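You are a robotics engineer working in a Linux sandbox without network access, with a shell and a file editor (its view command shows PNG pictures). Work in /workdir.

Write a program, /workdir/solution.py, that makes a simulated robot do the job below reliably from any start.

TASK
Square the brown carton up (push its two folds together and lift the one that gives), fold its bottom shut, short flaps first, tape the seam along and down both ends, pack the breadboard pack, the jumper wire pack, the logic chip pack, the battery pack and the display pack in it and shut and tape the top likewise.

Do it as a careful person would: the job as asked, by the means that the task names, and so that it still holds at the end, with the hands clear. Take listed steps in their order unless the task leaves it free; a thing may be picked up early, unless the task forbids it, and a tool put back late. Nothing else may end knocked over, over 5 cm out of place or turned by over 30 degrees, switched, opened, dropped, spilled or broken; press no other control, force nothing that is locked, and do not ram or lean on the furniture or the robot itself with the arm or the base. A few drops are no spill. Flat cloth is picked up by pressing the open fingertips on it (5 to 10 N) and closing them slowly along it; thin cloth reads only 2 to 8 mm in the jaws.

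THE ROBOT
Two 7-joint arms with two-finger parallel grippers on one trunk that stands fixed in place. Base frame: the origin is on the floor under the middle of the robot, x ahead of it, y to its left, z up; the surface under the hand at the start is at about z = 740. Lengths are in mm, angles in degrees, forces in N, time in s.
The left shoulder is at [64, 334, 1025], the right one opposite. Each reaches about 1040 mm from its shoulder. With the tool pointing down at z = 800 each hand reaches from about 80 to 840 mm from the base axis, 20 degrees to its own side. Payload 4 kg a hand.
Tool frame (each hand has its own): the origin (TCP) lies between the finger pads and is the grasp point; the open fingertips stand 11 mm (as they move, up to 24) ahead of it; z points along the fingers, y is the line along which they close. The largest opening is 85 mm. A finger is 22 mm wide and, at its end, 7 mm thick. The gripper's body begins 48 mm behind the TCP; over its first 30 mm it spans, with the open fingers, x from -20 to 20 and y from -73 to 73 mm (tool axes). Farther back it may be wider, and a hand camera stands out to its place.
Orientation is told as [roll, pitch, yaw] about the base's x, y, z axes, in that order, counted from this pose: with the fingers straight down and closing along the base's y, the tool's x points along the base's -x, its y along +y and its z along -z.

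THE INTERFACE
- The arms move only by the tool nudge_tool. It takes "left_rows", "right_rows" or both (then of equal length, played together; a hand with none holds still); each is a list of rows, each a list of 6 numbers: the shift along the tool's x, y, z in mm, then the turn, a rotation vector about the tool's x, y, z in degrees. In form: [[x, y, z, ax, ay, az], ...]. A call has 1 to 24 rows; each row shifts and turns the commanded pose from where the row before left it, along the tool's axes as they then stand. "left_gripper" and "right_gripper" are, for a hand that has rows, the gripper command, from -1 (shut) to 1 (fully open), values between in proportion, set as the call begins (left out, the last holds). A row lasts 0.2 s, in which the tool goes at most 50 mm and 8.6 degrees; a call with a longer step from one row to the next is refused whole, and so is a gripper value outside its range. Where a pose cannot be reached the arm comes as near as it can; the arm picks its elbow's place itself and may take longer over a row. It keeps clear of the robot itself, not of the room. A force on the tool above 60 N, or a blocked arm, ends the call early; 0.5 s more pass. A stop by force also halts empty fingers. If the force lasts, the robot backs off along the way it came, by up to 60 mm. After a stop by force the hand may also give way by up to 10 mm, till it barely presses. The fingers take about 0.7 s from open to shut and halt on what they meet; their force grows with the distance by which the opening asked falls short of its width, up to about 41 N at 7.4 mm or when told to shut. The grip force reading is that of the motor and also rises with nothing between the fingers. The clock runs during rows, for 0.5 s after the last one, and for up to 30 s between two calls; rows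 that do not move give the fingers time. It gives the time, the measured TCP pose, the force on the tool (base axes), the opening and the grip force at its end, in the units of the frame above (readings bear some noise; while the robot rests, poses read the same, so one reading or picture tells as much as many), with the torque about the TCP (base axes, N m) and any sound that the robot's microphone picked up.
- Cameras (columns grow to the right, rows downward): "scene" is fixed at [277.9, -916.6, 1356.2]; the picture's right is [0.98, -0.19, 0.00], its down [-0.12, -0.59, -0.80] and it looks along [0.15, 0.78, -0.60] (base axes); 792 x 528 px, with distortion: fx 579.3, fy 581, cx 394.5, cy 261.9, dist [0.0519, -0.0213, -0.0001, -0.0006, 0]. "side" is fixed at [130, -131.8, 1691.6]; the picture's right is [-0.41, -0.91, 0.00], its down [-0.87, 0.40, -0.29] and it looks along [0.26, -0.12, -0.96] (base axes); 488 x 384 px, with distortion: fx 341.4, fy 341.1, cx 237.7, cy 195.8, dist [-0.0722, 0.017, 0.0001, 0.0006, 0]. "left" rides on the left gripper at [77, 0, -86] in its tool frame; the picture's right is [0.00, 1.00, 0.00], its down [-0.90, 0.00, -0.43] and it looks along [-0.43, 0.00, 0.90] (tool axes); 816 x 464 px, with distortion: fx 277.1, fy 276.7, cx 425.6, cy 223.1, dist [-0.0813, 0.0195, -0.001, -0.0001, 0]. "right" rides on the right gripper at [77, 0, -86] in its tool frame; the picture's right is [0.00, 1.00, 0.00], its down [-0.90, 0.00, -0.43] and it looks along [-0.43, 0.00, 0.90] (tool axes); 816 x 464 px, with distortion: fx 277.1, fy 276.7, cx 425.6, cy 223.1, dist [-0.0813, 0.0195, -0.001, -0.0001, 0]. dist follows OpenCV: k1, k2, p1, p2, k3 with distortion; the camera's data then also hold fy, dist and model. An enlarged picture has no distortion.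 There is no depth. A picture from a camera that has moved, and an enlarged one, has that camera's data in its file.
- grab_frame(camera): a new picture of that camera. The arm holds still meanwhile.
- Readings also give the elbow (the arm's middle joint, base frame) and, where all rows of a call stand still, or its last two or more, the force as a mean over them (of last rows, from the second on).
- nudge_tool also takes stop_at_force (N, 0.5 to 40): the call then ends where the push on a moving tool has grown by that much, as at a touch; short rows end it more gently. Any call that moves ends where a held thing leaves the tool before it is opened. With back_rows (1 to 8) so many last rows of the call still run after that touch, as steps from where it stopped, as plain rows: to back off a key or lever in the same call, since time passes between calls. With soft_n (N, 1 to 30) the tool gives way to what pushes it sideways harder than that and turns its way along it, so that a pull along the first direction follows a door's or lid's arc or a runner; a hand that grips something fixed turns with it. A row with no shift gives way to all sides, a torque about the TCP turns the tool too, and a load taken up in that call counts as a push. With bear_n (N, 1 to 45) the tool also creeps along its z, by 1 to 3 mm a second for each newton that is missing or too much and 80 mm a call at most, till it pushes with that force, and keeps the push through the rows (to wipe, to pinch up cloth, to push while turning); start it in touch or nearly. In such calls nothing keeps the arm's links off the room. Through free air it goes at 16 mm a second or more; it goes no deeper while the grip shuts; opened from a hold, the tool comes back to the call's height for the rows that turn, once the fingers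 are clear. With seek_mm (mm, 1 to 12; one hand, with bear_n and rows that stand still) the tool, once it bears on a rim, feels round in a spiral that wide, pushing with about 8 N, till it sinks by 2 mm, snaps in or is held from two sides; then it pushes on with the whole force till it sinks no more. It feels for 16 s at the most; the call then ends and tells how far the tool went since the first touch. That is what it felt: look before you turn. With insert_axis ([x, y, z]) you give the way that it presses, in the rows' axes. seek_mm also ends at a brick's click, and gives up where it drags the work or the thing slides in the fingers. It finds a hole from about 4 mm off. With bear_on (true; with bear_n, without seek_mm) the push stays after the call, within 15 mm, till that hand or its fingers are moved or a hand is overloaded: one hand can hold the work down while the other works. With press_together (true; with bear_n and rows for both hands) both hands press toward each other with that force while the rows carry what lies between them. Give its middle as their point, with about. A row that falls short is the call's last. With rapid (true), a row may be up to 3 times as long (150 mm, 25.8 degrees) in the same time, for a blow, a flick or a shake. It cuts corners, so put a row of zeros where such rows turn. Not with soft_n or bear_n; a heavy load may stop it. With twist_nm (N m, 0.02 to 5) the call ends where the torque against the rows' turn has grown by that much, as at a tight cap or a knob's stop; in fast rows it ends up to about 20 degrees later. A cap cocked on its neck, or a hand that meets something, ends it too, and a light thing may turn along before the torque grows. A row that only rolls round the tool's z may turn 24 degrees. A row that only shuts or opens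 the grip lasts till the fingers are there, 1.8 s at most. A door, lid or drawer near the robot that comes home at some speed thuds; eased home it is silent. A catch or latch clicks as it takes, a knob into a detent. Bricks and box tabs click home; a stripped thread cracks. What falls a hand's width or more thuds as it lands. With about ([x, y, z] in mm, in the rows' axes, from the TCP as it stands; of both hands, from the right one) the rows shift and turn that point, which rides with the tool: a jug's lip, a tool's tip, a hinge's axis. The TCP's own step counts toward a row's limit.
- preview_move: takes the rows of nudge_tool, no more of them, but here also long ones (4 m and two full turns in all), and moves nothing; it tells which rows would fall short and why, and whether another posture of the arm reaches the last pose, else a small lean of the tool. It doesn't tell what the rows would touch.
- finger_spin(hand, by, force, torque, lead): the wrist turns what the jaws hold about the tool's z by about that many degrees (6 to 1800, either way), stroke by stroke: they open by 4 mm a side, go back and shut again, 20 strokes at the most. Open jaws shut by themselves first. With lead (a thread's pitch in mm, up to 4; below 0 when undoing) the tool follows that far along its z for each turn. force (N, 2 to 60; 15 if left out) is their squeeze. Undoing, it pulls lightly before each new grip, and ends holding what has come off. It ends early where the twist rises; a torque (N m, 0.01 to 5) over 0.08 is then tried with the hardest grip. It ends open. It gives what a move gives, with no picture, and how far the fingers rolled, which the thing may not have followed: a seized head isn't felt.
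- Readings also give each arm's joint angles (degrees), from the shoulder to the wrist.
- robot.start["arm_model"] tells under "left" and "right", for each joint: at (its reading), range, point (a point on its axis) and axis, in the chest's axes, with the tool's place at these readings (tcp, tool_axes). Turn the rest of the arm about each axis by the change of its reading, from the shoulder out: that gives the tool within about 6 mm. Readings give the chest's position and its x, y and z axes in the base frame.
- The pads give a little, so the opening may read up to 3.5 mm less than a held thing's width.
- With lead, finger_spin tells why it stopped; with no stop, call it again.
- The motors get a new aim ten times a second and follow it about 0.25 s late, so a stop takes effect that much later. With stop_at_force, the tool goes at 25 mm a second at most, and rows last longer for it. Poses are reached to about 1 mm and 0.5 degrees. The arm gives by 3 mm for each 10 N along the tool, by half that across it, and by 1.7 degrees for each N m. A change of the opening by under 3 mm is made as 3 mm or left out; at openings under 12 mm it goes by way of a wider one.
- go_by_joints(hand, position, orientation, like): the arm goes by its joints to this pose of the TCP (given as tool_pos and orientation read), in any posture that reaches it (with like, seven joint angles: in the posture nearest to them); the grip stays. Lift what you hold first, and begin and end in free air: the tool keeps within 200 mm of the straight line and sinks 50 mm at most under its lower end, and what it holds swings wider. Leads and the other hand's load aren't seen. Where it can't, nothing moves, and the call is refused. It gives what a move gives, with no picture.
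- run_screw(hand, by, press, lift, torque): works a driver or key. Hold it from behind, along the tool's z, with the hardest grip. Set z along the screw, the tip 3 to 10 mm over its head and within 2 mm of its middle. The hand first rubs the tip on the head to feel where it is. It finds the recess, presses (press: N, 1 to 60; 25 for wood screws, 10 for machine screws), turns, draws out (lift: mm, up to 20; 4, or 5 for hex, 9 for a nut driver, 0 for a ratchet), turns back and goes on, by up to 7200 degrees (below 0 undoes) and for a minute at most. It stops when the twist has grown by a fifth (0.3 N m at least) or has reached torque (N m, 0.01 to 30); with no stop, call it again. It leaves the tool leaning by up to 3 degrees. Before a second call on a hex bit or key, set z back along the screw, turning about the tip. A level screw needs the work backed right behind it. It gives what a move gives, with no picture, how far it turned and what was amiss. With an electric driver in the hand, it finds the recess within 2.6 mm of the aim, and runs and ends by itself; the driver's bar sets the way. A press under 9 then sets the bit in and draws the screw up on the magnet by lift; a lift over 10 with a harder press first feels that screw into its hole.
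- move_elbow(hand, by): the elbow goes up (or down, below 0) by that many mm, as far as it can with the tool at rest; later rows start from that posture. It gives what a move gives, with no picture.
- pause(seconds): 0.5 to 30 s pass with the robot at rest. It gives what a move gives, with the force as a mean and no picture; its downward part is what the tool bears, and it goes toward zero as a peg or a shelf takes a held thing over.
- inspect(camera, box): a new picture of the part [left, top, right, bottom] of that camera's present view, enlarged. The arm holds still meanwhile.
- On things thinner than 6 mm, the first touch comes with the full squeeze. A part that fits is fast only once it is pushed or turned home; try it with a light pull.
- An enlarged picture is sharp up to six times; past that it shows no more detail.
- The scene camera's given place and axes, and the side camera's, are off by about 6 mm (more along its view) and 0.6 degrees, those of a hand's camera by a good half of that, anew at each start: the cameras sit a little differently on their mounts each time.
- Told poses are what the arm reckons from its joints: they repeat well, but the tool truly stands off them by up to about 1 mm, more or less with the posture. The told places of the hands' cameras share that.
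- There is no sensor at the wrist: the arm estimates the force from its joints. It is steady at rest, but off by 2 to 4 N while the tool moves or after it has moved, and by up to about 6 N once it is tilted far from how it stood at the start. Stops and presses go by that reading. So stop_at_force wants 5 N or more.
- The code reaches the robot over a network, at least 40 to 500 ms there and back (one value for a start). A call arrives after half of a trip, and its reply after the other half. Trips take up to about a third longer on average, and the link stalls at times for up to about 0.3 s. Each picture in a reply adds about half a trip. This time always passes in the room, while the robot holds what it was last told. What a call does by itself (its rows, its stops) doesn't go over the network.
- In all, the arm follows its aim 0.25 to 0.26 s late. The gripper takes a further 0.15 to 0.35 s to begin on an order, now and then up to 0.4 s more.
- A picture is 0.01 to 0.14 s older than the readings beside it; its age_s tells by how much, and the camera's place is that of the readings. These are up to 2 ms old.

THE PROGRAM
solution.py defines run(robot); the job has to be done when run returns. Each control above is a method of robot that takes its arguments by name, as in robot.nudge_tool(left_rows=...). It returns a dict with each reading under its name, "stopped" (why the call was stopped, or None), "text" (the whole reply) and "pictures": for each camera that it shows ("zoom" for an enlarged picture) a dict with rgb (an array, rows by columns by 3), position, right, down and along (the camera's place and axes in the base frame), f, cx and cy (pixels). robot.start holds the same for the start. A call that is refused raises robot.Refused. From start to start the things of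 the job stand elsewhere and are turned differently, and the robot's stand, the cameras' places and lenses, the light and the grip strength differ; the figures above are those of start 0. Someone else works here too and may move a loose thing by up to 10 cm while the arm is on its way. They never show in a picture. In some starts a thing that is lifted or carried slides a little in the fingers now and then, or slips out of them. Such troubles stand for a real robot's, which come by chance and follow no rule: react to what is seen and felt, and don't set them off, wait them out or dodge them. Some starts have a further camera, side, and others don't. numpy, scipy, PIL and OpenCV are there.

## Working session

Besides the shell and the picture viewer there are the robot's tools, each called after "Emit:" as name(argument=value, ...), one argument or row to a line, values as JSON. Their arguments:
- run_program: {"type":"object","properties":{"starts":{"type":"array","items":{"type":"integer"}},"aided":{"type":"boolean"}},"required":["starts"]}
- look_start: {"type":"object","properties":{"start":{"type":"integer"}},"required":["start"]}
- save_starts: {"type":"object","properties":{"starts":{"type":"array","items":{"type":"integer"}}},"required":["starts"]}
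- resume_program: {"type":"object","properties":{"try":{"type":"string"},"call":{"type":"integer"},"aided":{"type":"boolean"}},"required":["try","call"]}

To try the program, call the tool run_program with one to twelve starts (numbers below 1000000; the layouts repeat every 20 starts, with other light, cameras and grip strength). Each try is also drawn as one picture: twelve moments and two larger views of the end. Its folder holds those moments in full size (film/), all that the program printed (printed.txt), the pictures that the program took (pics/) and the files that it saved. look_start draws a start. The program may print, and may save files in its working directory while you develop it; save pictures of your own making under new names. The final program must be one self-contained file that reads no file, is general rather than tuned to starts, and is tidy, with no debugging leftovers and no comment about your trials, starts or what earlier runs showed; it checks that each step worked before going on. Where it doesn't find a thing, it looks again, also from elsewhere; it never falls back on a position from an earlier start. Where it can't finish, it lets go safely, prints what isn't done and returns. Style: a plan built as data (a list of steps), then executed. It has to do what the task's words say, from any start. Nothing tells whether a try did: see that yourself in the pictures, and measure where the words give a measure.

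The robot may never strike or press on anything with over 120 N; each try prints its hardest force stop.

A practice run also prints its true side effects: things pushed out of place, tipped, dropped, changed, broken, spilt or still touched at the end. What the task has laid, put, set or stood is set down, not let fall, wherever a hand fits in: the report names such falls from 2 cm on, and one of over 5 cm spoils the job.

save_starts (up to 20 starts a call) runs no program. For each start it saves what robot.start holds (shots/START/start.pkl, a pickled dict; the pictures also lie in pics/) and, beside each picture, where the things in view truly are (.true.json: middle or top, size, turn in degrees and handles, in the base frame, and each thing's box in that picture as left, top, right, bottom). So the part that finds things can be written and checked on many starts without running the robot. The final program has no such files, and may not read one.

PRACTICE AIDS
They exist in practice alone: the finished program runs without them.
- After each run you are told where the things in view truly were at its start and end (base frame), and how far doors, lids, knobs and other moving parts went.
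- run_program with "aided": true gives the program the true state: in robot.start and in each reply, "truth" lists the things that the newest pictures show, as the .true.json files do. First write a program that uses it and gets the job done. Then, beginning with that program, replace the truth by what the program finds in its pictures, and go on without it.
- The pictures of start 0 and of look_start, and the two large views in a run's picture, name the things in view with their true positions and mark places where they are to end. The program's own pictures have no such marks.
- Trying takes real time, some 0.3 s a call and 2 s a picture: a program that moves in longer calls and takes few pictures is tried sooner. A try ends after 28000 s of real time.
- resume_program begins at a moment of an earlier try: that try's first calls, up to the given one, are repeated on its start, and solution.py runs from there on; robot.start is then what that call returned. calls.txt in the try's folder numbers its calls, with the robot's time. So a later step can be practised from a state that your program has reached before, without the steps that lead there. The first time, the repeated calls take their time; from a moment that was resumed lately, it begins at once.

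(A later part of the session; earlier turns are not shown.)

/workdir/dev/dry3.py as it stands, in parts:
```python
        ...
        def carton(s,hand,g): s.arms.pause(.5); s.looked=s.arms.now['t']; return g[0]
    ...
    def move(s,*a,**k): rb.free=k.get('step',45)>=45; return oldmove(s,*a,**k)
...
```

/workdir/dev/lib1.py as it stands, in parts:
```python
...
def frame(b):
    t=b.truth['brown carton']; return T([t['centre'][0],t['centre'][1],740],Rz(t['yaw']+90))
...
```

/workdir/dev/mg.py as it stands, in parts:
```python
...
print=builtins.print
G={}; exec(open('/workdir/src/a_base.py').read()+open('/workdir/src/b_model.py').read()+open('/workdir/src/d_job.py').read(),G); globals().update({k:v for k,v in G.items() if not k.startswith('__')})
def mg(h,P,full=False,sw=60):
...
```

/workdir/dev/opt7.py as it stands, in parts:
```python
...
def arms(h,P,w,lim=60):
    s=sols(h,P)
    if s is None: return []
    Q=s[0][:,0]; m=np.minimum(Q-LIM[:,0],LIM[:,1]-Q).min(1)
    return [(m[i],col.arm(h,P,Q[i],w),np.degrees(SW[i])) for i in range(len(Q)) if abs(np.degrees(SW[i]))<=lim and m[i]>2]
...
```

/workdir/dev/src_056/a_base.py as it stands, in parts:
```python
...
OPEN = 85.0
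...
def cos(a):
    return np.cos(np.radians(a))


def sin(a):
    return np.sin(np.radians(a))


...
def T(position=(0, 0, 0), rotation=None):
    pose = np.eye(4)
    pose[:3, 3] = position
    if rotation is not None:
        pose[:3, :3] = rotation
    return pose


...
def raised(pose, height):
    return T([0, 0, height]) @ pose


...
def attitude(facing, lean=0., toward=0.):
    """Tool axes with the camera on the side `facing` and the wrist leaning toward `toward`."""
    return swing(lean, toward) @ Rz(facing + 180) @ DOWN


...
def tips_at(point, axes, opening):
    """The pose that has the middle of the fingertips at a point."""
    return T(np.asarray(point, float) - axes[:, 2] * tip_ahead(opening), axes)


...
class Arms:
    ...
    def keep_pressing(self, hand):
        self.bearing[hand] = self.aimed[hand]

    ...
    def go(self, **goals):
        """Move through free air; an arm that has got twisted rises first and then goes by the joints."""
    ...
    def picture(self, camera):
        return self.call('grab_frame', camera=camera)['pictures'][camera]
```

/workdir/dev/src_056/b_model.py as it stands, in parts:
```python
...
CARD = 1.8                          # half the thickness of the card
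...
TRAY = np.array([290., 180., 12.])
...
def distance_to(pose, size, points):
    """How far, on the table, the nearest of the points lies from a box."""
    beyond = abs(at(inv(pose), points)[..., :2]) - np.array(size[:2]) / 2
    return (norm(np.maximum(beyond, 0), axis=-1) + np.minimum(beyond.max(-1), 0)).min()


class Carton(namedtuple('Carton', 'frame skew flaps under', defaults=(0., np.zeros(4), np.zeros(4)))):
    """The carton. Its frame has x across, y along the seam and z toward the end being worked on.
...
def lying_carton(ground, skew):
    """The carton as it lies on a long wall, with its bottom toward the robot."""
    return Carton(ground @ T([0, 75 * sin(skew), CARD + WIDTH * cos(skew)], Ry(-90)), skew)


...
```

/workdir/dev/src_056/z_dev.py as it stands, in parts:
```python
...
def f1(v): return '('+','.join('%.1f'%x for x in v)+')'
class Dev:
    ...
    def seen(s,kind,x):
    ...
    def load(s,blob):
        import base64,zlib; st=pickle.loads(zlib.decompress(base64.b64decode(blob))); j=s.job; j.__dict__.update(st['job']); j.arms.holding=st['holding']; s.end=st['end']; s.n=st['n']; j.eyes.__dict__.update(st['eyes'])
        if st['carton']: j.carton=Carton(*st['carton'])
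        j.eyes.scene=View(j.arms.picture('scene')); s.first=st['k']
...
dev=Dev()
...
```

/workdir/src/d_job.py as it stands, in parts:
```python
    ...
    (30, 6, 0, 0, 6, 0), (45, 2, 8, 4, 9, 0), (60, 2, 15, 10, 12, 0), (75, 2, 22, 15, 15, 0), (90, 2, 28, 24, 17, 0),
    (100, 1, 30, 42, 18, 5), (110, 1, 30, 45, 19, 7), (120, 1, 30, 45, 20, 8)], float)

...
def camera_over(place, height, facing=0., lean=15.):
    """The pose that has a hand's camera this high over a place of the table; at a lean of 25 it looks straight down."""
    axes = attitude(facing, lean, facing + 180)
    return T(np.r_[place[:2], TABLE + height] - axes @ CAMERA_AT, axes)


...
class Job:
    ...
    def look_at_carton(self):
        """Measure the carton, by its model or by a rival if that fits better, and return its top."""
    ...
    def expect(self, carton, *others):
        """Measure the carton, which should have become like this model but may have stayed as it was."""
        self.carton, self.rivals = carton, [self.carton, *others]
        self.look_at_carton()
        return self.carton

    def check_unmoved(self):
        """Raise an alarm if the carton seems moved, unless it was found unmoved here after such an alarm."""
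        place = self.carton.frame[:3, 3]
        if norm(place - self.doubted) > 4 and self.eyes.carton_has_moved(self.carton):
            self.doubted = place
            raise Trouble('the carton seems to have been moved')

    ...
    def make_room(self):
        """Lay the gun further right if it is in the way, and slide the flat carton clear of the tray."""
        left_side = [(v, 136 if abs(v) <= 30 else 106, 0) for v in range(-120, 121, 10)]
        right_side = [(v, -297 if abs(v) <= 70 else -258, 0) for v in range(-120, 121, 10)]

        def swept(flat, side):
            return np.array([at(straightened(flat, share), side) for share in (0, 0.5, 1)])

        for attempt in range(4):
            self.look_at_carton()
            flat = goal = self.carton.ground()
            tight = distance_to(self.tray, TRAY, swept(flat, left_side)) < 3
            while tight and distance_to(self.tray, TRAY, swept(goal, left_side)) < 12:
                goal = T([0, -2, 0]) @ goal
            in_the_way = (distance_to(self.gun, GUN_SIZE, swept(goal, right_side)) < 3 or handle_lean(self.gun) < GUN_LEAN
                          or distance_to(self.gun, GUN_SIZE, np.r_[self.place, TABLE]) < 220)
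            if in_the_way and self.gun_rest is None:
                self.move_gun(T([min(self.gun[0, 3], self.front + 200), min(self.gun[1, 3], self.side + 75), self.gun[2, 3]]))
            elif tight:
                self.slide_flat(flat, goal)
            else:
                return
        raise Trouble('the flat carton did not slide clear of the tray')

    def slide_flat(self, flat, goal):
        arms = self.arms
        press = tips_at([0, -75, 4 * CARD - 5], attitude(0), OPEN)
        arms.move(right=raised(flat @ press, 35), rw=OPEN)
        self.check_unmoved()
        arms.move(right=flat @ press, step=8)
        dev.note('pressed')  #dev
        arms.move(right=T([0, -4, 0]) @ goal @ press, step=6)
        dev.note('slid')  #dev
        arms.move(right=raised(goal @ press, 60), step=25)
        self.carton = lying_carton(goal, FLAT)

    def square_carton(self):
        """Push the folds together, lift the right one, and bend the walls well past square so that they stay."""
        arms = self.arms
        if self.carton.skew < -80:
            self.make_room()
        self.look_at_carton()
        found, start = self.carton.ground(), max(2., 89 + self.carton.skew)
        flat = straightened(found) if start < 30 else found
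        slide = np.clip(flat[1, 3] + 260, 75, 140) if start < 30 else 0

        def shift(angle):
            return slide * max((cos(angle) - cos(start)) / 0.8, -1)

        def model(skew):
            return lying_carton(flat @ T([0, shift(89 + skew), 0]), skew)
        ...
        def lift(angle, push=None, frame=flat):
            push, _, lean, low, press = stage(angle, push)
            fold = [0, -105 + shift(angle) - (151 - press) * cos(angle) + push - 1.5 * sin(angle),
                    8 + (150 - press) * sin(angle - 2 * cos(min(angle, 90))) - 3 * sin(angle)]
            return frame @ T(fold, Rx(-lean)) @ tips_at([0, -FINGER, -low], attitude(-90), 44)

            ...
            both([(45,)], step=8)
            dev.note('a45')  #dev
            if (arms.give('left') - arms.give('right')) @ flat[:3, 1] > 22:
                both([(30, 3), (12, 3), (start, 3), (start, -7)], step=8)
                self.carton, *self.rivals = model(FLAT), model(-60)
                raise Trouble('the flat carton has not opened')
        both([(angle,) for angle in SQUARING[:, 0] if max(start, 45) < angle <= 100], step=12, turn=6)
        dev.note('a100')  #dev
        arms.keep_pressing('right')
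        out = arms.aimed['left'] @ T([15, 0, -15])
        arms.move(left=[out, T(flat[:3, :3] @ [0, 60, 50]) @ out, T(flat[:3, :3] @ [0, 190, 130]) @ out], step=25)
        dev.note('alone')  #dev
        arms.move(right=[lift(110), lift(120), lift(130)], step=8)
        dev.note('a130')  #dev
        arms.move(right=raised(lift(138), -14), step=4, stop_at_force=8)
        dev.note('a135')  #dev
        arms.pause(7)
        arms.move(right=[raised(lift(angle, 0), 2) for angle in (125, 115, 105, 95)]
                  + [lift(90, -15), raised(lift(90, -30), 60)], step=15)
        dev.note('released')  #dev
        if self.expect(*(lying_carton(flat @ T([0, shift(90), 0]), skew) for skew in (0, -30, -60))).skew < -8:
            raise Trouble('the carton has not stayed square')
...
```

```bash
cd /workdir && cat res; cat dev/m_drag.py | head -30; sed -n 185,285p src/a_base.py
```

```text
#!/usr/bin/env python3
"""res try k [last]: build a solution that resumes at step k of that try"""
import sys,glob,pickle,base64,zlib,os
d=sorted(glob.glob('/workdir/runs/%s'%sys.argv[1]))[0]; k=int(sys.argv[2]); raw=open('%s/state_%d.pkl'%(d,k),'rb').read()
last=sys.argv[3] if len(sys.argv)>3 else '99'
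open('/workdir/dev/m_res.py','w').write("def setup(job):\n    dev.load(%r); dev.last=%s\n"%(base64.b64encode(zlib.compress(raw)).decode(),last))
os.system('/workdir/build dev/m_res.py')
print(os.path.basename(d),'call',pickle.loads(raw)['n'])
def setup(job):
    dev.last=-1
    job.survey(); job.carton=Carton(T(np.r_[job.place,TABLE+48],Rz(-12)))
    def take(j,name):
        lean=(0,15)[PACKS[name].stack]; w,h=PACKS[name].size[1:]
        j.take_pack(name,tips_at([0,0,7-h/2],attitude(0,lean,0),w)); j.set_pack_down(j.taken_from,j.high_over(j.taken_from))
    def crowd(j,name,other):
        lean=(0,15)[PACKS[name].stack]; w,h=PACKS[name].size[1:]
        j.packs.clear(); j.look_at_pack(other); j.take_pack(name,tips_at([0,0,7-h/2],attitude(0,lean,0),w))
        o,p=j.packs[other],j.packs[name]; d=at(inv(o),p[:3,3]); want=at(o,[10,np.sign(d[1])*((w+PACKS[other].size[1])/2+14),0]); want[2]=p[2,3]
        g=T(want-p[:3,3])@j.taken_from; j.set_pack_down(g,j.high_over(g)); j.packs.clear()
    dev.log(carry_out(job,'a',take,'breadboard pack'))
    job.packs.clear()
    for n in PACKS: job.look_at_pack(n)
    name='logic chip pack'; p=job.packs[name]
    other=min((n for n in PACKS if n!=name),key=lambda n:abs(at(inv(p),job.packs[n][:3,3])[0])+.3*abs(at(inv(p),job.packs[n][:3,3])[1]))
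    dev.log('other',other)
    o=job.packs[other]; d=at(inv(o),p[:3,3]); want=at(o,[d[0]*.3,np.sign(d[1])*((42+PACKS[other].size[1])/2+3),0]); shift=(want-p[:3,3])*[1,1,0]
    press=min((p@T(rotation=Rz(t))@touching([0,0,12-4],UP,attitude(0,15,0),24) for t in(0,180)),key=lambda q:abs(wrap(heading(q[:3,0]))))
    a=job.arms; a.go(left=job.high_over(press),lw=24); a.move(left=raised(press,25)); a.move(left=press,step=6); dev.note('press',shift); a.move(left=T(shift)@press,step=4); dev.note('dragged'); a.move(left=raised(a.aimed['left'],60))
    job.packs.clear()
    dev.log(carry_out(job,'b',take,name))
        step = step_between(self.aimed[hand], pose)
        return norm(step[:3]) < shift and norm(step[3:]) < turn

    def outward(self, hand, pose):
        return heading(pose[:3, 3] - SHOULDER[hand])

    def take_stock(self, hand):
        """Read the pose, and from the last joint how far the wrist is wound."""
        self.aimed[hand] = pose = self.pose(hand)
        wound = self.outward(hand, pose) - SIDE[hand] * self.now[hand + '_joint angles'][6]
        self.facing[hand] = wound + wrap(lean_and_facing(pose)[1] - wound)

    def knots(self, hand, poses):
        """Position, lean and facing of each pose, rolling the way that the wrist can."""
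        knots, last = [], self.facing[hand]
        for pose in poses:
            lean, facing = lean_and_facing(pose)
            middle = last if abs(wrap(facing - last)) < 30 else self.outward(hand, pose)
            last = middle + wrap(facing - middle)
            knots.append(np.r_[pose[:3, 3], lean, last])
        return knots

    @staticmethod
    def pose_of(knot):
        return T(knot[:3], attitude(knot[5], norm(knot[3:5]), heading(knot[3:5])))

    def level_way(self, hand, goal):
        """Poses on the way to a goal that differs from the hand's pose by a shift and a turn about the upright."""
        first, last = self.knots(hand, [self.aimed[hand], goal])
        count = int(abs(last[5] - first[5]) / 23) + 1
        return [T(knot[:3], Rz(knot[5] - last[5]) @ goal[:3, :3]) for knot in np.linspace(first, last, count + 1)[1:]]

    def divide(self, goals, step, turn):
        """Cut the hands' ways into rows of equal number."""
        count = max(len(poses) for poses in goals.values())
        knots = {h: self.knots(h, [self.aimed[h]] + p + p[-1:] * (count - len(p))) for h, p in goals.items()}
        ways = {h: k[:1] for h, k in knots.items()}
        for i in range(count):
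            rows = 1
            while True:
                parts = {h: np.linspace(k[i], k[i + 1], rows + 1) for h, k in knots.items()}
                need = max(max(norm(p[1, :3] - p[0, :3]) / step, abs(p[1, 5] - p[0, 5]) / 20,
                               max(norm(step_between(self.pose_of(a), self.pose_of(b))[3:])
                                   for a, b in zip(p, p[1:])) / turn) for p in parts.values())
                if need <= 1.001:
                    break
                rows = max(rows + 1, int(rows * need))
            for hand, part in parts.items():
                ways[hand] += list(part[1:])
        return ways

    def move(self, left=None, right=None, lw=None, rw=None, step=45., turn=8., wait=0, **options):
        """Go through poses with either hand or both; lw and rw are openings, set at the outset.

        Returns True if a touch that was asked for ended the move.
        """
        goals, openings = {}, {'left': lw, 'right': rw}
        for hand, poses in (('left', left), ('right', right)):
            if poses is not None:
                self.bearing.pop(hand, None)
                goals[hand] = list(poses) if isinstance(poses, list) else [poses]
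            elif hand in self.bearing or openings[hand] is not None:
                goals[hand] = [self.bearing.get(hand, self.aimed[hand])]
        ways = {h: way + way[-1:] * wait for h, way in self.divide(goals, step, turn).items()}
        grips = {h + '_gripper': float(np.clip(w / 42.5 - 1, -1, 1)) for h, w in openings.items() if w is not None}
        done, total = 0, len(next(iter(ways.values()))) - 1
        while done < total:
            end = min(total, done + 24)
            rows = {}
            for hand, way in ways.items():
                poses = [self.pose_of(knot) for knot in way[done:end + 1]]
                rows[hand + '_rows'] = [step_between(a, b).tolist() for a, b in zip(poses, poses[1:])]
                self.aimed[hand], self.facing[hand] = poses[-1], way[end][5]
            reply = self.call('nudge_tool', **rows, **grips, **options)
            short = 'out of reach' in reply['text']
            if reply['stopped'] or short:
                for hand in HANDS if reply['stopped'] else ways:
                    self.take_stock(hand)
            self.check_holds()
            if short:
                raise OutOfReach('a pose was out of reach')
            if reply['stopped'] and 'left the tool' in reply['text']:
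                row = min(total, done + int(re.search(r'stopped in row (\d+)', reply['text']).group(1)))
                rest = {h: [self.pose_of(k) for k in way[row:]] for h, way in ways.items() if h not in self.bearing}
                return self.move(**rest, lw=lw, rw=rw, step=max(step, 20.), turn=8.3, **options)
            if reply['stopped'] and 'as was asked' in reply['text']:
                return True
            if reply['stopped']:
                raise Trouble('the arm was stopped: %s' % reply['stopped'])
            done, grips = end, {}
        return False

    def move_one(self, hand, poses=None, opening=None, **options):
        return self.move(**{hand: poses, hand[0] + 'w': opening}, **options)

    def check_holds(self):
        for hand, width in self.holding.items():
            if width and self.opening(hand) < width / 2:
                self.holding[hand] = 0
                raise Dropped('the %s hand lost what it held' % hand)
```

```bash
cd /workdir && cat > dev/mk_sq.py <<'E'
import pickle,sys,os,base64,zlib
run,n,tag=sys.argv[1],int(sys.argv[2]),sys.argv[3]
K=[k for k in pickle.load(open('/workdir/runs/%s/seen.pkl'%run,'rb')) if k['kind']=='carton' and k['pic'][0]<n]
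c=K[-1]['x']; c=c[1][c[2]][0]
raw=open('/workdir/runs/%s/state_1.pkl'%run,'rb').read()
open('/workdir/dev/m_sq2.py','w').write('''
def setup(job):
    dev.load(%r); dev.last=1; a=job.arms
    job.carton=Carton(*pickle.loads(%r))
    real=dict(call=a.call,note=dev.note)
    job.make_room=job.look_at_carton=job.check_unmoved=lambda:None
    a.call=lambda *x,**k: dict(a.now,stopped=None,text='')
    def note(tag,*x):
        if 'call' not in a.__dict__:
            W=[dev.truth.get('brown carton'+n) if 'brown carton'+n in dev.fresh else None for n in('',' back wall',' left wall',' right wall')]
            real['note'](tag,' '.join(k+f1(w['centre']) for k,w in zip('FBLR',W) if w),*x)
        elif tag==%r:
            del a.call,job.make_room,job.look_at_carton,job.check_unmoved; a.picture('scene')
    dev.note=note
'''%(base64.b64encode(zlib.compress(raw)).decode(),pickle.dumps(c),tag))
os.system('/workdir/build dev/m_sq2.py')
E
python3 dev/mk_sq.py 056_start107 47 a45
```

```text
(no output)
```

Emit:
resume_program(
  try="056_start107",
  call=47,
  aided=true,
)

```text
start 107: the program crashed; ended at 94 s after 1 calls; force stops 0; side effects: parcel right is still touched; parcel back is still touched; parcel left is still touched; picture: runs/058_start107/film.png
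truly, at the start (base frame, mm): brown carton middle [386.0, -276.0, 742.0], turned -84.0 degrees; breadboard pack middle [463.0, 83.0, 753.0], turned 170.0 degrees; brown carton inside top [347.0, -280.0, 818.0], turned -84.0 degrees; jumper wire pack middle [381.0, 107.0, 758.0], turned 170.0 degrees; logic chip pack middle [446.0, -30.0, 756.0], turned 170.0 degrees; battery pack middle [366.0, 5.0, 757.0], turned 170.0 degrees; display pack middle [351.0, -84.0, 755.0], turned 170.0 degrees; black goods tray middle [410.0, 11.0, 746.0], turned 170.0 degrees; brown carton back top flap middle [485.0, -417.0, 751.0], turned to 0.0 degrees (shut 90.0, open 0.0); brown carton back wall middle [401.0, -425.0, 751.0], turned to 178.0 degrees (shut 90.0, open 0.0); brown carton right wall middle [404.0, -455.0, 744.0], turned to 2.0 degrees (shut 90.0, open 0.0); brown carton front top flap middle [470.0, -267.0, 742.0], turned to 0.0 degrees (shut 90.0, open 0.0); brown carton back bottom flap middle [318.0, -433.0, 751.0], turned to 0.0 degrees (shut 90.0, open 0.0); brown carton left top flap middle [463.0, -238.0, 748.0], turned to 0.0 degrees (shut 90.0, open 0.0); brown carton left wall middle [383.0, -246.0, 748.0], turned to 2.0 degrees (shut 90.0, open 0.0); brown carton right bottom flap middle [325.0, -463.0, 744.0], turned to -0.0 degrees (shut 90.0, open 0.0)
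truly, at the end (base frame, mm): brown carton middle [387.0, -305.0, 743.0], turned -84.0 degrees; breadboard pack middle [463.0, 83.0, 753.0], turned 170.0 degrees; brown carton inside top [348.0, -310.0, 820.0], turned -84.0 degrees; jumper wire pack middle [381.0, 107.0, 758.0], turned 170.0 degrees; logic chip pack middle [446.0, -30.0, 756.0], turned 170.0 degrees; battery pack middle [366.0, 5.0, 757.0], turned 170.0 degrees; display pack middle [351.0, -84.0, 755.0], turned 170.0 degrees; brown carton left wall middle [382.0, -255.0, 798.0], turned to 42.6 degrees (shut 90.0, open 0.0); brown carton right wall middle [404.0, -467.0, 792.0], turned to 42.6 degrees (shut 90.0, open 0.0); brown carton left top flap middle [462.0, -247.0, 798.0], turned to 0.0 degrees (shut 90.0, open 0.0); brown carton left bottom flap middle [303.0, -263.0, 798.0], turned to 0.0 degrees (shut 90.0, open 0.0); brown carton back wall middle [399.0, -416.0, 847.0], turned to 137.4 degrees (shut 90.0, open 0.0); brown carton right top flap middle [484.0, -458.0, 792.0], turned to -0.0 degrees (shut 90.0, open 0.0); brown carton right bottom flap middle [325.0, -475.0, 792.0], turned to -0.0 degrees (shut 90.0, open 0.0); brown carton back top flap middle [483.0, -408.0, 847.0], turned to 0.0 degrees (shut 90.0, open 0.0); brown carton back bottom flap middle [316.0, -425.0, 847.0], turned to 0.0 degrees (shut 90.0, open 0.0)
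truly, parts that move: brown carton back top flap turns from 90 (shut) to 0 (open) degrees: 0 at the start, 0 to 0 on the way, 0 at the end; brown carton back wall turns from 90 (shut) to 0 (open) degrees: 178 at the start, 137.4 to 178 on the way, 137.4 at the end; brown carton right wall turns from 90 (shut) to 0 (open) degrees: 2 at the start, 2 to 42.6 on the way, 42.6 at the end; brown carton front top flap turns from 90 (shut) to 0 (open) degrees: 0 at the start, 0 to 0.1 on the way, 0.1 at the end; brown carton back bottom flap turns from 90 (shut) to 0 (open) degrees: 0 at the start, 0 to 0 on the way, 0 at the end; brown carton left top flap turns from 90 (shut) to 0 (open) degrees: 0 at the start, 0 to 0 on the way, 0 at the end; brown carton left wall turns from 90 (shut) to 0 (open) degrees: 2 at the start, 2 to 42.6 on the way, 42.6 at the end; brown carton right bottom flap turns from 90 (shut) to 0 (open) degrees: -0 at the start, -0 to -0 on the way, -0 at the end
Traceback (most recent call last):
  File "solution.py", line 1719, in run
    if not dev.step(number, step[0]): continue  #dev
           ~~~~~~~~^^^^^^^^^^^^^^^^^
  File "solution.py", line 1806, in step
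    if not s.dry: s.save(k)
                  ~~~~~~^^^
  File "solution.py", line 1796, in save
    pickle.dump(st,open('state_%d.pkl'%k,'wb'))
    ~~~~~~~~~~~^^^^^^^^^^^^^^^^^^^^^^^^^^^^^^^^
AttributeError: Can't get local object 'setup.<locals>.<lambda>'
```

```bash
cd /workdir && sed -i 's/dev.load(%r); dev.last=1; a=job.arms/dev.load(%r); dev.last=1; a=job.arms; dev.save=lambda k:None/' dev/mk_sq.py && python3 dev/mk_sq.py 056_start107 47 a45
```

```text
(no output)
```

Emit:
resume_program(
  try="056_start107",
  call=47,
  aided=true,
)

```text
start 107: the program ran to its end; ended at 129 s after 12 calls; force stops 0; side effects: none; picture: runs/059_start107/film.png
truly, at the start (base frame, mm): brown carton middle [386.0, -276.0, 742.0], turned -84.0 degrees; breadboard pack middle [463.0, 83.0, 753.0], turned 170.0 degrees; brown carton inside top [347.0, -280.0, 818.0], turned -84.0 degrees; jumper wire pack middle [381.0, 107.0, 758.0], turned 170.0 degrees; logic chip pack middle [446.0, -30.0, 756.0], turned 170.0 degrees; battery pack middle [366.0, 5.0, 757.0], turned 170.0 degrees; display pack middle [351.0, -84.0, 755.0], turned 170.0 degrees; black goods tray middle [410.0, 11.0, 746.0], turned 170.0 degrees; brown carton back top flap middle [485.0, -417.0, 751.0], turned to 0.0 degrees (shut 90.0, open 0.0); brown carton back wall middle [401.0, -425.0, 751.0], turned to 178.0 degrees (shut 90.0, open 0.0); brown carton right wall middle [404.0, -455.0, 744.0], turned to 2.0 degrees (shut 90.0, open 0.0); brown carton front top flap middle [470.0, -267.0, 742.0], turned to 0.0 degrees (shut 90.0, open 0.0); brown carton back bottom flap middle [318.0, -433.0, 751.0], turned to 0.0 degrees (shut 90.0, open 0.0); brown carton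 left top flap middle [463.0, -238.0, 748.0], turned to 0.0 degrees (shut 90.0, open 0.0); brown carton left wall middle [383.0, -246.0, 748.0], turned to 2.0 degrees (shut 90.0, open 0.0); brown carton right bottom flap middle [325.0, -463.0, 744.0], turned to -0.0 degrees (shut 90.0, open 0.0)
truly, at the end (base frame, mm): brown carton middle [392.0, -341.0, 742.0], turned -84.0 degrees; breadboard pack middle [463.0, 83.0, 753.0], turned 170.0 degrees; brown carton inside top [353.0, -346.0, 818.0], turned -84.0 degrees; jumper wire pack middle [381.0, 107.0, 758.0], turned 170.0 degrees; logic chip pack middle [446.0, -30.0, 756.0], turned 170.0 degrees; battery pack middle [366.0, 5.0, 757.0], turned 170.0 degrees; display pack middle [351.0, -84.0, 755.0], turned 170.0 degrees; brown carton back wall middle [392.0, -337.0, 895.0], turned to 88.5 degrees (shut 90.0, open 0.0); brown carton back bottom flap middle [309.0, -346.0, 895.0], turned to 0.0 degrees (shut 90.0, open 0.0); brown carton left bottom flap middle [302.0, -241.0, 819.0], turned to -0.0 degrees (shut 90.0, open 0.0); brown carton left wall middle [381.0, -233.0, 819.0], turned to 91.5 degrees (shut 90.0, open 0.0); brown carton back top flap middle [475.0, -329.0, 895.0], turned to 0.0 degrees (shut 90.0, open 0.0); brown carton left top flap middle [461.0, -225.0, 819.0], turned to -0.0 degrees (shut 90.0, open 0.0); brown carton right top flap middle [483.0, -438.0, 819.0], turned to -0.0 degrees (shut 90.0, open 0.0); brown carton right wall middle [403.0, -446.0, 819.0], turned to 91.5 degrees (shut 90.0, open 0.0); brown carton right bottom flap middle [324.0, -454.0, 819.0], turned to -0.0 degrees (shut 90.0, open 0.0)
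truly, parts that move: brown carton back top flap turns from 90 (shut) to 0 (open) degrees: 0 at the start, 0 to 0 on the way, 0 at the end; brown carton back wall turns from 90 (shut) to 0 (open) degrees: 178 at the start, 45.1 to 178 on the way, 88.5 at the end; brown carton right wall turns from 90 (shut) to 0 (open) degrees: 2 at the start, 2 to 134.9 on the way, 91.5 at the end; brown carton front top flap turns from 90 (shut) to 0 (open) degrees: 0 at the start, 0 to 0.1 on the way, 0.1 at the end; brown carton back bottom flap turns from 90 (shut) to 0 (open) degrees: 0 at the start, 0 to 0 on the way, 0 at the end; brown carton left top flap turns from 90 (shut) to 0 (open) degrees: 0 at the start, 0 to 0 on the way, -0 at the end; brown carton left wall turns from 90 (shut) to 0 (open) degrees: 2 at the start, 2 to 134.9 on the way, 91.5 at the end; brown carton right bottom flap turns from 90 (shut) to 0 (open) degrees: -0 at the start, -0 to -0 on the way, -0 at the end
The carton is packed, and taped at the bottom and at the top.
```

```bash
cd /workdir && cut -c1-230 $(ls -d runs/*/ | tail -1)/log.txt
```

```text
== 1 square the carton up (after call 5, t93)
a100 #7 t98 |l d(1.1,1.8,-0.1) F(0,6,-4) w44 |r d(-0.0,-1.7,5.4) F(-0,-4,11) w46 | C(395,-353,748)y-83 t4 lw=102 F(395.0,-353.0,748.0) B(392.0,-330.0,900.0) L(381.0,-236.0,831.0) R(405.0,-448.0,818.0)
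alone #8 t101 |l d(-0.0,0.1,-0.1) F(-1,-1,-0) w44 |r d(0.8,0.1,1.6) F(-2,-2,1) w44 | C(393,-345,742)y-84 t0 lw=98 F(393.0,-345.0,742.0) B(391.0,-324.0,894.0) L(381.0,-229.0,818.0) R(403.0,-441.0,818.0)
a130 #9 t104 |l d(0.1,-0.4,-0.4) F(-1,-0,-1) w44 |r d(1.2,0.0,0.9) F(-1,-2,2) w44 | C(393,-342,742)y-84 t0 lw=127 F(393.0,-342.0,742.0) B(384.0,-252.0,865.0) L(377.0,-191.0,802.0) R(399.0,-402.0,805.0)
  TXT#10 stopped in row 7 (right hand): touch
a135 #10 t106 |l d(0.0,0.0,0.0) F(-0,-0,-0) w44 |r d(0.0,0.0,0.0) F(-4,-3,1) w44 | C(393,-342,742)y-84 t0 lw=135 F(393.0,-342.0,742.0) B(381.0,-237.0,852.0) L(376.0,-184.0,795.0) R(398.0,-395.0,798.0)
released #12 t118 |l d(-0.1,0.0,-0.2) F(-1,0,-1) w44 |r d(-0.5,-0.1,0.7) F(-2,1,-1) w44 | C(392,-341,742)y-84 t0 lw=92 F(392.0,-341.0,742.0) B(392.0,-337.0,895.0) L(381.0,-233.0,819.0) R(403.0,-446.0,819.0)
  carton #15 0 of 0.88/0.97 0.36/0.80 0.86/0.97 0.49/0.86 at (391.7,-338.0) yaw 6.0 moved (-1.7,17.6) skew 1.5 flaps [-0. -0.  0.  0.] err (-0.3,1.5,-0.7)
DONE t125 calls 16 pics 4
```

```bash
cd /workdir && ./build && ./py dev/dry3.py all "dev.last=1" 2>&1 | grep -v "jump\|-carton\|lay_gun.*r-joint" | sed 's/\[\[.*//' | cut -c1-150 > /tmp/before.txt; python3 - <<'E'
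p='src/d_job.py'; s=open(p).read()
old=s[s.index("        arms.keep_pressing('right')\n        out = arms.aimed['left']"):s.index("        dev.note('a130')  #dev")]
new="""        out = arms.aimed['left'] @ T([18, 0, -15])
        arms.move(left=out, right=lift(110), step=6)
        dev.note('a110')  #dev
        arms.keep_pressing('right')
        arms.move(left=[T(flat[:3, :3] @ [0, 60, 50]) @ out, T(flat[:3, :3] @ [0, 190, 130]) @ out], step=25)
        dev.note('alone')  #dev
        arms.move(right=[lift(120), lift(130)], step=8)
"""
s=s.replace(old,new)
s=s.replace("(100, 1, 30, 42, 18, 5), (110, 1, 30, 45, 19, 7), (120, 1, 30, 45, 20, 8)]","(100, 1, 30, 42, 18, 5), (110, 1, 30, 47, 19, 9), (120, 1, 30, 47, 20, 9)]")
open(p,'w').write(s)
E
./build && ./py dev/dry3.py all "dev.last=1" 2>&1 | grep -v "jump\|-carton\|lay_gun.*r-joint" | sed 's/\[\[.*//' | cut -c1-150 > /tmp/after.txt; head -30 /tmp/before.txt; echo; head -30 /tmp/after.txt; python3 dev/mk_sq.py 056_start107 47 a45
```

```text
times [100, 62, 87, 66, 105, 90, 69, 107, 87, 91, 96, 81, 92, 86, 64, 91, 91, 96, 98, 88]

times [101, 62, 88, 66, 106, 91, 70, 108, 88, 92, 97, 82, 93, 87, 65, 92, 92, 97, 99, 89]
```

Emit:
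resume_program(
  try="056_start107",
  call=47,
  aided=true,
)

```text
start 107: the program ran to its end; ended at 128 s after 13 calls; force stops 0; side effects: none; picture: runs/060_start107/film.png
truly, at the start (base frame, mm): brown carton middle [386.0, -276.0, 742.0], turned -84.0 degrees; breadboard pack middle [463.0, 83.0, 753.0], turned 170.0 degrees; brown carton inside top [347.0, -280.0, 818.0], turned -84.0 degrees; jumper wire pack middle [381.0, 107.0, 758.0], turned 170.0 degrees; logic chip pack middle [446.0, -30.0, 756.0], turned 170.0 degrees; battery pack middle [366.0, 5.0, 757.0], turned 170.0 degrees; display pack middle [351.0, -84.0, 755.0], turned 170.0 degrees; black goods tray middle [410.0, 11.0, 746.0], turned 170.0 degrees; brown carton back top flap middle [485.0, -417.0, 751.0], turned to 0.0 degrees (shut 90.0, open 0.0); brown carton back wall middle [401.0, -425.0, 751.0], turned to 178.0 degrees (shut 90.0, open 0.0); brown carton right wall middle [404.0, -455.0, 744.0], turned to 2.0 degrees (shut 90.0, open 0.0); brown carton front top flap middle [470.0, -267.0, 742.0], turned to 0.0 degrees (shut 90.0, open 0.0); brown carton back bottom flap middle [318.0, -433.0, 751.0], turned to 0.0 degrees (shut 90.0, open 0.0); brown carton left top flap middle [463.0, -238.0, 748.0], turned to 0.0 degrees (shut 90.0, open 0.0); brown carton left wall middle [383.0, -246.0, 748.0], turned to 2.0 degrees (shut 90.0, open 0.0); brown carton right bottom flap middle [325.0, -463.0, 744.0], turned to -0.0 degrees (shut 90.0, open 0.0)
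truly, at the end (base frame, mm): brown carton middle [394.0, -348.0, 742.0], turned -84.0 degrees; breadboard pack middle [463.0, 83.0, 753.0], turned 170.0 degrees; brown carton inside top [355.0, -352.0, 818.0], turned -84.0 degrees; jumper wire pack middle [381.0, 107.0, 758.0], turned 170.0 degrees; logic chip pack middle [446.0, -30.0, 756.0], turned 170.0 degrees; battery pack middle [366.0, 5.0, 757.0], turned 170.0 degrees; display pack middle [351.0, -84.0, 755.0], turned 170.0 degrees; brown carton back bottom flap middle [310.0, -352.0, 895.0], turned to 0.0 degrees (shut 90.0, open 0.0); brown carton back wall middle [394.0, -344.0, 895.0], turned to 88.6 degrees (shut 90.0, open 0.0); brown carton left bottom flap middle [304.0, -248.0, 819.0], turned to -0.0 degrees (shut 90.0, open 0.0); brown carton left wall middle [383.0, -240.0, 819.0], turned to 91.4 degrees (shut 90.0, open 0.0); brown carton back top flap middle [477.0, -336.0, 895.0], turned to 0.0 degrees (shut 90.0, open 0.0); brown carton left top flap middle [463.0, -232.0, 819.0], turned to -0.0 degrees (shut 90.0, open 0.0); brown carton right top flap middle [484.0, -444.0, 819.0], turned to -0.0 degrees (shut 90.0, open 0.0); brown carton right wall middle [405.0, -452.0, 819.0], turned to 91.4 degrees (shut 90.0, open 0.0); brown carton right bottom flap middle [325.0, -460.0, 819.0], turned to -0.0 degrees (shut 90.0, open 0.0)
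truly, parts that move: brown carton back top flap turns from 90 (shut) to 0 (open) degrees: 0 at the start, 0 to 0 on the way, 0 at the end; brown carton back wall turns from 90 (shut) to 0 (open) degrees: 178 at the start, 45.2 to 178 on the way, 88.6 at the end; brown carton right wall turns from 90 (shut) to 0 (open) degrees: 2 at the start, 2 to 134.8 on the way, 91.4 at the end; brown carton front top flap turns from 90 (shut) to 0 (open) degrees: 0 at the start, 0 to 0.1 on the way, 0.1 at the end; brown carton back bottom flap turns from 90 (shut) to 0 (open) degrees: 0 at the start, 0 to 0 on the way, 0 at the end; brown carton left top flap turns from 90 (shut) to 0 (open) degrees: 0 at the start, 0 to 0 on the way, -0 at the end; brown carton left wall turns from 90 (shut) to 0 (open) degrees: 2 at the start, 2 to 134.8 on the way, 91.4 at the end; brown carton right bottom flap turns from 90 (shut) to 0 (open) degrees: -0 at the start, -0 to -0 on the way, -0 at the end
The carton is packed, and taped at the bottom and at the top.
```

```bash
cd /workdir && cut -c1-230 $(ls -d runs/*/ | tail -1)/log.txt
```

```text
== 1 square the carton up (after call 5, t93)
a100 #7 t98 |l d(1.2,1.4,-0.1) F(0,4,-4) w44 |r d(0.3,-1.1,4.0) F(0,-5,8) w45 | C(395,-359,748)y-83 t4 lw=105 F(395.0,-359.0,748.0) B(392.0,-329.0,899.0) L(381.0,-238.0,830.0) R(406.0,-450.0,818.0)
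a110 #8 t100 |l d(0.9,0.3,0.1) F(2,2,-1) w44 |r d(0.8,0.1,1.8) F(1,-2,6) w44 | C(395,-359,753)y-83 t6 lw=119 F(395.0,-359.0,753.0) B(388.0,-302.0,895.0) L(380.0,-225.0,834.0) R(404.0,-436.0,814.0)
alone #9 t102 |l d(-0.3,0.4,-0.1) F(1,0,-3) w44 |r d(0.9,0.0,1.4) F(1,-2,3) w44 | C(395,-357,742)y-84 t0 lw=112 F(395.0,-357.0,742.0) B(389.0,-300.0,884.0) L(381.0,-222.0,812.0) R(404.0,-434.0,814.0)
a130 #10 t105 |l d(-0.1,-0.4,-0.2) F(1,1,-3) w44 |r d(1.6,0.3,1.1) F(-4,-2,4) w44 | C(395,-352,742)y-84 t0 lw=130 F(395.0,-352.0,742.0) B(385.0,-256.0,860.0) L(379.0,-198.0,800.0) R(401.0,-410.0,802.0)
  TXT#11 stopped in row 6 (right hand): touch
a135 #11 t107 |l d(0.0,0.0,0.0) F(1,0,-3) w44 |r d(0.0,0.0,0.0) F(-3,-2,1) w44 | C(395,-351,742)y-84 t0 lw=135 F(395.0,-351.0,742.0) B(384.0,-246.0,852.0) L(379.0,-192.0,796.0) R(401.0,-404.0,798.0)
released #13 t118 |l d(0.0,0.0,0.0) F(1,0,-1) w44 |r d(-0.5,-0.1,0.2) F(-2,-0,-1) w44 | C(394,-348,742)y-84 t0 F(394.0,-348.0,742.0) B(394.0,-344.0,895.0) L(383.0,-240.0,819.0) R(405.0,-452.0,819.0)
  carton #16 0 of 0.90/0.97 0.20/0.79 0.90/0.97 0.29/0.75 at (393.4,-344.3) yaw 5.9 moved (0.1,11.2) skew 1.4 flaps [ 0. -0.  0.  0.] err (-0.6,1.7,-0.7)
DONE t126 calls 17 pics 4
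```

```bash
cd /workdir && python3 - <<'E'
p='src/d_job.py'; s=open(p).read()
old=s[s.index("    def slide_flat(self"):s.index("    def square_carton(self")]
new='''    def slide_flat(self, flat, goal):
        """Press the carton down, along its walls' arc if it is a little open, and drag it."""
        arms, skew = self.arms, self.carton.skew
        presses = [tips_at([0, 75 - 150 * cos(angle), 150 * sin(angle) + 4 * CARD - 10], attitude(0), OPEN)
                   for angle in np.arange(2, max(3, 89 + skew), 8)]
        arms.go(left=camera_over(self.carton.frame[:2, 3] + [0, 300], 300))
        arms.go(right=raised(flat @ presses[-1], 45), rw=OPEN)
        self.check_unmoved()
        arms.move(right=[flat @ press for press in presses[::-1]], step=8)
        dev.note('pressed')  #dev
        arms.move(right=T([0, -4, 0]) @ goal @ presses[0], step=6)
        dev.note('slid')  #dev
        arms.move(right=[goal @ press for press in presses] + [raised(goal @ presses[-1], 70)], step=25)
        self.carton = lying_carton(goal, skew)

'''
s=s.replace(old,new)
s=s.replace("""swept(flat, left_side)) < 3
            while tight and distance_to(self.tray, TRAY, swept(goal, left_side)) < 12:""","""swept(flat, left_side)) < 10
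            while tight and distance_to(self.tray, TRAY, swept(goal, left_side)) < 18:""")
s=s.replace("""        if self.carton.skew < -80:
            self.make_room()
        self.look_at_carton()
""","""        self.look_at_carton()
        if self.carton.skew < -45:
            self.make_room()
""")
open(p,'w').write(s)
E
cat > dev/mk_half.py <<'E'
import pickle,sys,os,base64,zlib
run,n='056_start107',57
A=[k for k in pickle.load(open('/workdir/runs/%s/seen.pkl'%run,'rb')) if k['pic'][0]<n]
c=[k for k in A if k['kind']=='carton'][-1]['x']; c=c[1][c[2]][0]; g=[k for k in A if k['kind']=='gun'][-1]['x']
raw=open('/workdir/runs/%s/state_1.pkl'%run,'rb').read()
open('/workdir/dev/m_sq2.py','w').write('''
def setup(job):
    dev.load(%r); dev.last=2
    c,g=pickle.loads(%r); job.carton=Carton(*c); job.gun_home=job.gun; job.gun=job.gun_rest=g
'''%(base64.b64encode(zlib.compress(raw)).decode(),pickle.dumps((c,g))))
os.system('/workdir/build dev/m_sq2.py')
E
./build && ./py dev/dry3.py all "dev.last=2" 2>&1 | grep -v "jump\|-carton\|lay_gun.*r-joint" | sed 's/\[\[.*//' | cut -c1-150; python3 dev/mk_half.py; grep -n "def go" -A20 src/a_base.py
```

```text
times [132, 91, 118, 140, 141, 124, 100, 142, 121, 121, 144, 114, 123, 119, 95, 121, 124, 130, 132, 121]
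296:    def go(self, **goals):
297-        """Move through free air; an arm that has got twisted rises first and then goes by the joints."""
298-        for hand in HANDS:
299-            joints, goal = self.now[hand + '_joint angles'], goals.get(hand)
300-            twisted = abs(joints[0]) > 130 or joints[1] < 3 or abs(joints[2]) > 60 or abs(joints[4]) > 120 or joints[5] < 0
301-            if goal is not None and twisted:
302-                rise = goal[2, 3] - self.aimed[hand][2, 3]
303-                if rise > 20:
304-                    with suppress(OutOfReach):
305-                        self.move_one(hand, raised(self.aimed[hand], rise))
306-                self.fly(hand, goal)
307-        self.move(**goals)
308-
309-    def pause(self, seconds):
310-        self.call('pause', seconds=seconds)
311-
312-    def picture(self, camera):
313-        return self.call('grab_frame', camera=camera)['pictures'][camera]
314-
315-
```

Emit:
resume_program(
  try="056_start107",
  call=57,
  aided=true,
)

```text
start 107: the program ran to its end; ended at 241 s after 50 calls; force stops 0; side effects: none; picture: runs/061_start107/film.png
truly, at the start (base frame, mm): brown carton middle [386.0, -276.0, 742.0], turned -84.0 degrees; breadboard pack middle [463.0, 83.0, 753.0], turned 170.0 degrees; brown carton inside top [347.0, -280.0, 818.0], turned -84.0 degrees; jumper wire pack middle [381.0, 107.0, 758.0], turned 170.0 degrees; logic chip pack middle [446.0, -30.0, 756.0], turned 170.0 degrees; battery pack middle [366.0, 5.0, 757.0], turned 170.0 degrees; display pack middle [351.0, -84.0, 755.0], turned 170.0 degrees; black goods tray middle [410.0, 11.0, 746.0], turned 170.0 degrees; brown carton back top flap middle [485.0, -417.0, 751.0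], turned to 0.0 degrees (shut 90.0, open 0.0); brown carton back wall middle [401.0, -425.0, 751.0], turned to 178.0 degrees (shut 90.0, open 0.0); brown carton right wall middle [404.0, -455.0, 744.0], turned to 2.0 degrees (shut 90.0, open 0.0); brown carton front top flap middle [470.0, -267.0, 742.0], turned to 0.0 degrees (shut 90.0, open 0.0); brown carton back bottom flap middle [318.0, -433.0, 751.0], turned to 0.0 degrees (shut 90.0, open 0.0); brown carton left top flap middle [463.0, -238.0, 748.0], turned to 0.0 degrees (shut 90.0, open 0.0); brown carton left wall middle [383.0, -246.0, 748.0], turned to 2.0 degrees (shut 90.0, open 0.0); brown carton right bottom flap middle [325.0, -463.0, 744.0], turned to -0.0 degrees (shut 90.0, open 0.0)
truly, at the end (base frame, mm): brown carton middle [310.0, -264.0, 861.0], turned -100.0 degrees; breadboard pack middle [463.0, 83.0, 753.0], turned 170.0 degrees; brown carton inside top [386.0, -276.0, 901.0], turned -100.0 degrees; jumper wire pack middle [381.0, 107.0, 758.0], turned 170.0 degrees; logic chip pack middle [446.0, -30.0, 756.0], turned 170.0 degrees; battery pack middle [366.0, 5.0, 757.0], turned 170.0 degrees; display pack middle [351.0, -84.0, 755.0], turned 170.0 degrees; brown carton front bottom flap middle [310.0, -264.0, 945.0], turned to 0.1 degrees (shut 90.0, open 0.0); brown carton left bottom flap middle [404.0, -174.0, 941.0], turned to 0.0 degrees (shut 90.0, open 0.0); brown carton back bottom flap middle [461.0, -295.0, 945.0], turned to 0.0 degrees (shut 90.0, open 0.0); brown carton right bottom flap middle [368.0, -384.0, 941.0], turned to -0.0 degrees (shut 90.0, open 0.0); brown carton left wall middle [404.0, -174.0, 861.0], turned to 87.8 degrees (shut 90.0, open 0.0);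 brown carton back wall middle [461.0, -295.0, 861.0], turned to 92.2 degrees (shut 90.0, open 0.0); brown carton right wall middle [368.0, -385.0, 861.0], turned to 87.8 degrees (shut 90.0, open 0.0); brown carton left top flap middle [404.0, -174.0, 782.0], turned to 0.0 degrees (shut 90.0, open 0.0); brown carton front top flap middle [310.0, -264.0, 778.0], turned to 0.2 degrees (shut 90.0, open 0.0)
truly, parts that move: brown carton back top flap turns from 90 (shut) to 0 (open) degrees: 0 at the start, 0 to 0 on the way, -0 at the end; brown carton back wall turns from 90 (shut) to 0 (open) degrees: 178 at the start, 45.1 to 178 on the way, 92.2 at the end; brown carton right wall turns from 90 (shut) to 0 (open) degrees: 2 at the start, 2 to 134.9 on the way, 87.8 at the end; brown carton front top flap turns from 90 (shut) to 0 (open) degrees: 0 at the start, 0 to 0.2 on the way, 0.2 at the end; brown carton back bottom flap turns from 90 (shut) to 0 (open) degrees: 0 at the start, 0 to 0 on the way, 0 at the end; brown carton left top flap turns from 90 (shut) to 0 (open) degrees: 0 at the start, 0 to 0 on the way, 0 at the end; brown carton left wall turns from 90 (shut) to 0 (open) degrees: 2 at the start, 2 to 134.9 on the way, 87.8 at the end; brown carton right bottom flap turns from 90 (shut) to 0 (open) degrees: -0 at the start, -0 to -0 on the way, -0 at the end
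The carton is packed, and taped at the bottom and at the top.
```

```bash
cd /workdir && cut -c1-190 $(ls -d runs/*/ | tail -1)/log.txt; grep leant runs/056_start105/log.txt; grep -B8 -A6 TROUBLE runs/056_start100/log.txt | cut -c1-200
```

```text
== 1 square the carton up (after call 5, t126)
  carton #8 0 of 0.68/0.98 at (391.2,-332.0) yaw 6.0 moved (0.0,-0.4) skew -62.5 flaps [ 0.  0. -0. -0.] err (-1.3,1.5,0.2)
pressed #13 t141 |l d(0.1,0.3,0.6) F(-0,0,-1) w85 |r d(0.1,0.8,8.7) F(-3,3,24) w86 | lw=2
slid #14 t143 |l d(0.2,0.4,0.6) F(-0,-0,-1) w85 |r d(2.5,2.8,8.2) F(-0,9,21) w86 | lw=2
  TXT#15 stopped in row 4 (right hand): the held thing left the tool; the commanded pose is now the measured one
  carton #19 0 of 0.70/0.98 at (393.0,-362.7) yaw 5.8 moved (1.8,-6.7) skew -82.4 flaps [-0. -0.  0. -0.] err (-0.5,0.8,-2.1)
down #24 t162 |l d(-0.3,-0.2,-0.5) F(-0,1,-1) w44 |r d(-1.3,0.4,-0.4) F(0,2,2) w45 | lw=8
straight #25 t164 |l d(0.0,3.5,0.5) F(-2,7,-1) w44 |r d(-0.1,-3.6,0.9) F(1,-5,2) w45 | lw=8
a30 #26 t168 |l d(0.8,4.4,-0.3) F(-4,8,1) w44 |r d(-0.1,-2.8,1.9) F(1,-4,1) w45 | lw=32
a45 #27 t170 |l d(-0.0,0.5,-0.2) F(-1,2,-4) w44 |r d(-1.3,-0.4,0.3) F(-0,0,2) w45 | lw=47
a100 #28 t173 |l d(0.3,2.2,0.8) F(-1,7,-3) w44 |r d(-0.5,-1.5,3.3) F(1,-6,8) w45 | lw=104
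a110 #29 t175 |l d(-0.1,0.9,0.2) F(-0,4,-3) w44 |r d(-0.8,-0.0,1.6) F(-3,-3,4) w45 | lw=118
alone #30 t178 |l d(-0.6,0.5,0.3) F(1,-0,-2) w44 |r d(-0.5,0.1,0.5) F(-4,-2,1) w45 | lw=112
a130 #31 t181 |l d(-0.2,-0.0,0.2) F(1,-0,-2) w44 |r d(-0.6,0.3,0.4) F(-2,-2,1) w45 | lw=130
  TXT#32 stopped in row 6 (right hand): touch
a135 #32 t183 |l d(0.0,0.0,0.0) F(1,-0,-2) w44 |r d(0.0,0.0,0.0) F(-1,-0,2) w45 | lw=135
released #34 t194 |l d(0.0,0.0,0.0) F(0,0,-3) w44 |r d(-0.4,-0.3,-0.2) F(1,1,-2) w45 | lw=92
  carton #37 0 of 0.89/0.97 0.21/0.80 0.89/0.97 0.34/0.80 at (391.2,-350.7) yaw 5.9 moved (-1.9,12.7) skew 1.6 flaps [ 0. -0.  0.  0.] err (-0.8,0.8,-0.7)
== 2 stand it bottom up (after call 38, t201)
  J#39 left [ 16  26 -43 117  17 -11  28]
  J#41 left [ 33  52 -24 122  12 -44  41]
clamped #43 t217 |l d(1.4,6.3,-0.1) F(1,14,2) w41 |r d(1.3,-9.5,-0.4) F(5,-10,2) w40 | C(393,-353,742)y-84 t0
turned #45 t223 |l d(5.9,6.2,0.3) F(2,16,-2) w41 |r d(-0.7,-7.9,-0.5) F(-1,-15,-0) w40 | C(313,-264,881)y-100 t90 lw=88
set #47 t226 |l d(1.7,0.7,0.5) F(-2,2,-4) w40 |r d(-0.1,-1.0,0.2) F(2,2,1) w40 | C(310,-264,861)y-100 t90 lw=88
  carton #53 0 of 0.93/0.93 0.35/0.56 at (385.4,-277.9) yaw -9.5 moved (0.4,1.1) skew -2.1 flaps [-0. -0. -0.  0.] err (-0.1,1.6,0.0)
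DONE t239 calls 54 pics 12
  TXT#52 the left wrist leant on something, up to 4 N
  pack #219 bread (348.4,14.7,753.0) off (-52.7,32.8,7.0) [0.96, 0.86]
  pack #221 jumpe (298.9,-45.9,758.0) off (-102.1,-27.8,12.0) [0.94, 0.91]
  pack #223 logic (439.1,13.4,756.0) off (38.0,31.5,10.0) [0.83, 0.78]
  pack #225 batte (400.5,-63.9,757.0) off (-0.6,-45.8,11.0) [0.94, 0.93]
  pack #227 displ (489.6,-82.4,755.0) off (88.5,-64.3,9.0) [0.88, 0.89]
drag #227 t471 |l d(0.5,-0.8,-0.6) F(-1,2,2) w85 |r d(0.0,-0.1,0.0) F(-0,-1,2) w40 |  [0 4 0] 3.68 3.546052900940012
press #230 t477 |l d(0.4,0.1,3.3) F(-3,1,10) w38 |r d(-0.2,-0.0,0.1) F(-1,-1,1) w40 | 
dragged #231 t478 |l d(1.5,-1.2,3.1) F(-1,0,10) w38 |r d(-0.1,-0.1,0.0) F(-1,-1,1) w40 | 
TROUBLE the fingers did not get down beside the breadboard pack ['pack:1391', 'take_pack:1439']
trouble #232 t479 |l d(0.1,0.1,-0.5) F(-2,-0,-0) w38 |r d(0.0,-0.1,0.0) F(-0,-1,2) w40 |  [56.4, 30.9, 13.6, 108.4, -10.3, 41.8, -23.2] [-19.5, 20.4, 7.2, 78.4, -9.4, 89.1, -42.8]
  carton #239 0 of 0.91/0.91 at (384.7,-269.9) yaw -12.2 moved (0.6,0.6) skew -0.0 flaps [-0. -1.  0.  1.]
  pack #242 bread (348.4,21.7,753.0) off (0.1,2.9,0.0) [0.97, 0.77]
  pack #244 bread (346.2,21.8,753.0) off (-2.2,0.1,0.0) [1.02, 0.75]
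grip breadboard pack #247 t499 |l d(-0.1,-0.0,0.3) F(-2,1,2) w55 |r d(-0.2,-0.2,0.3) F(-0,-1,1) w46 | 
  TXT#253 stopped in row 9 (left hand): touch
```

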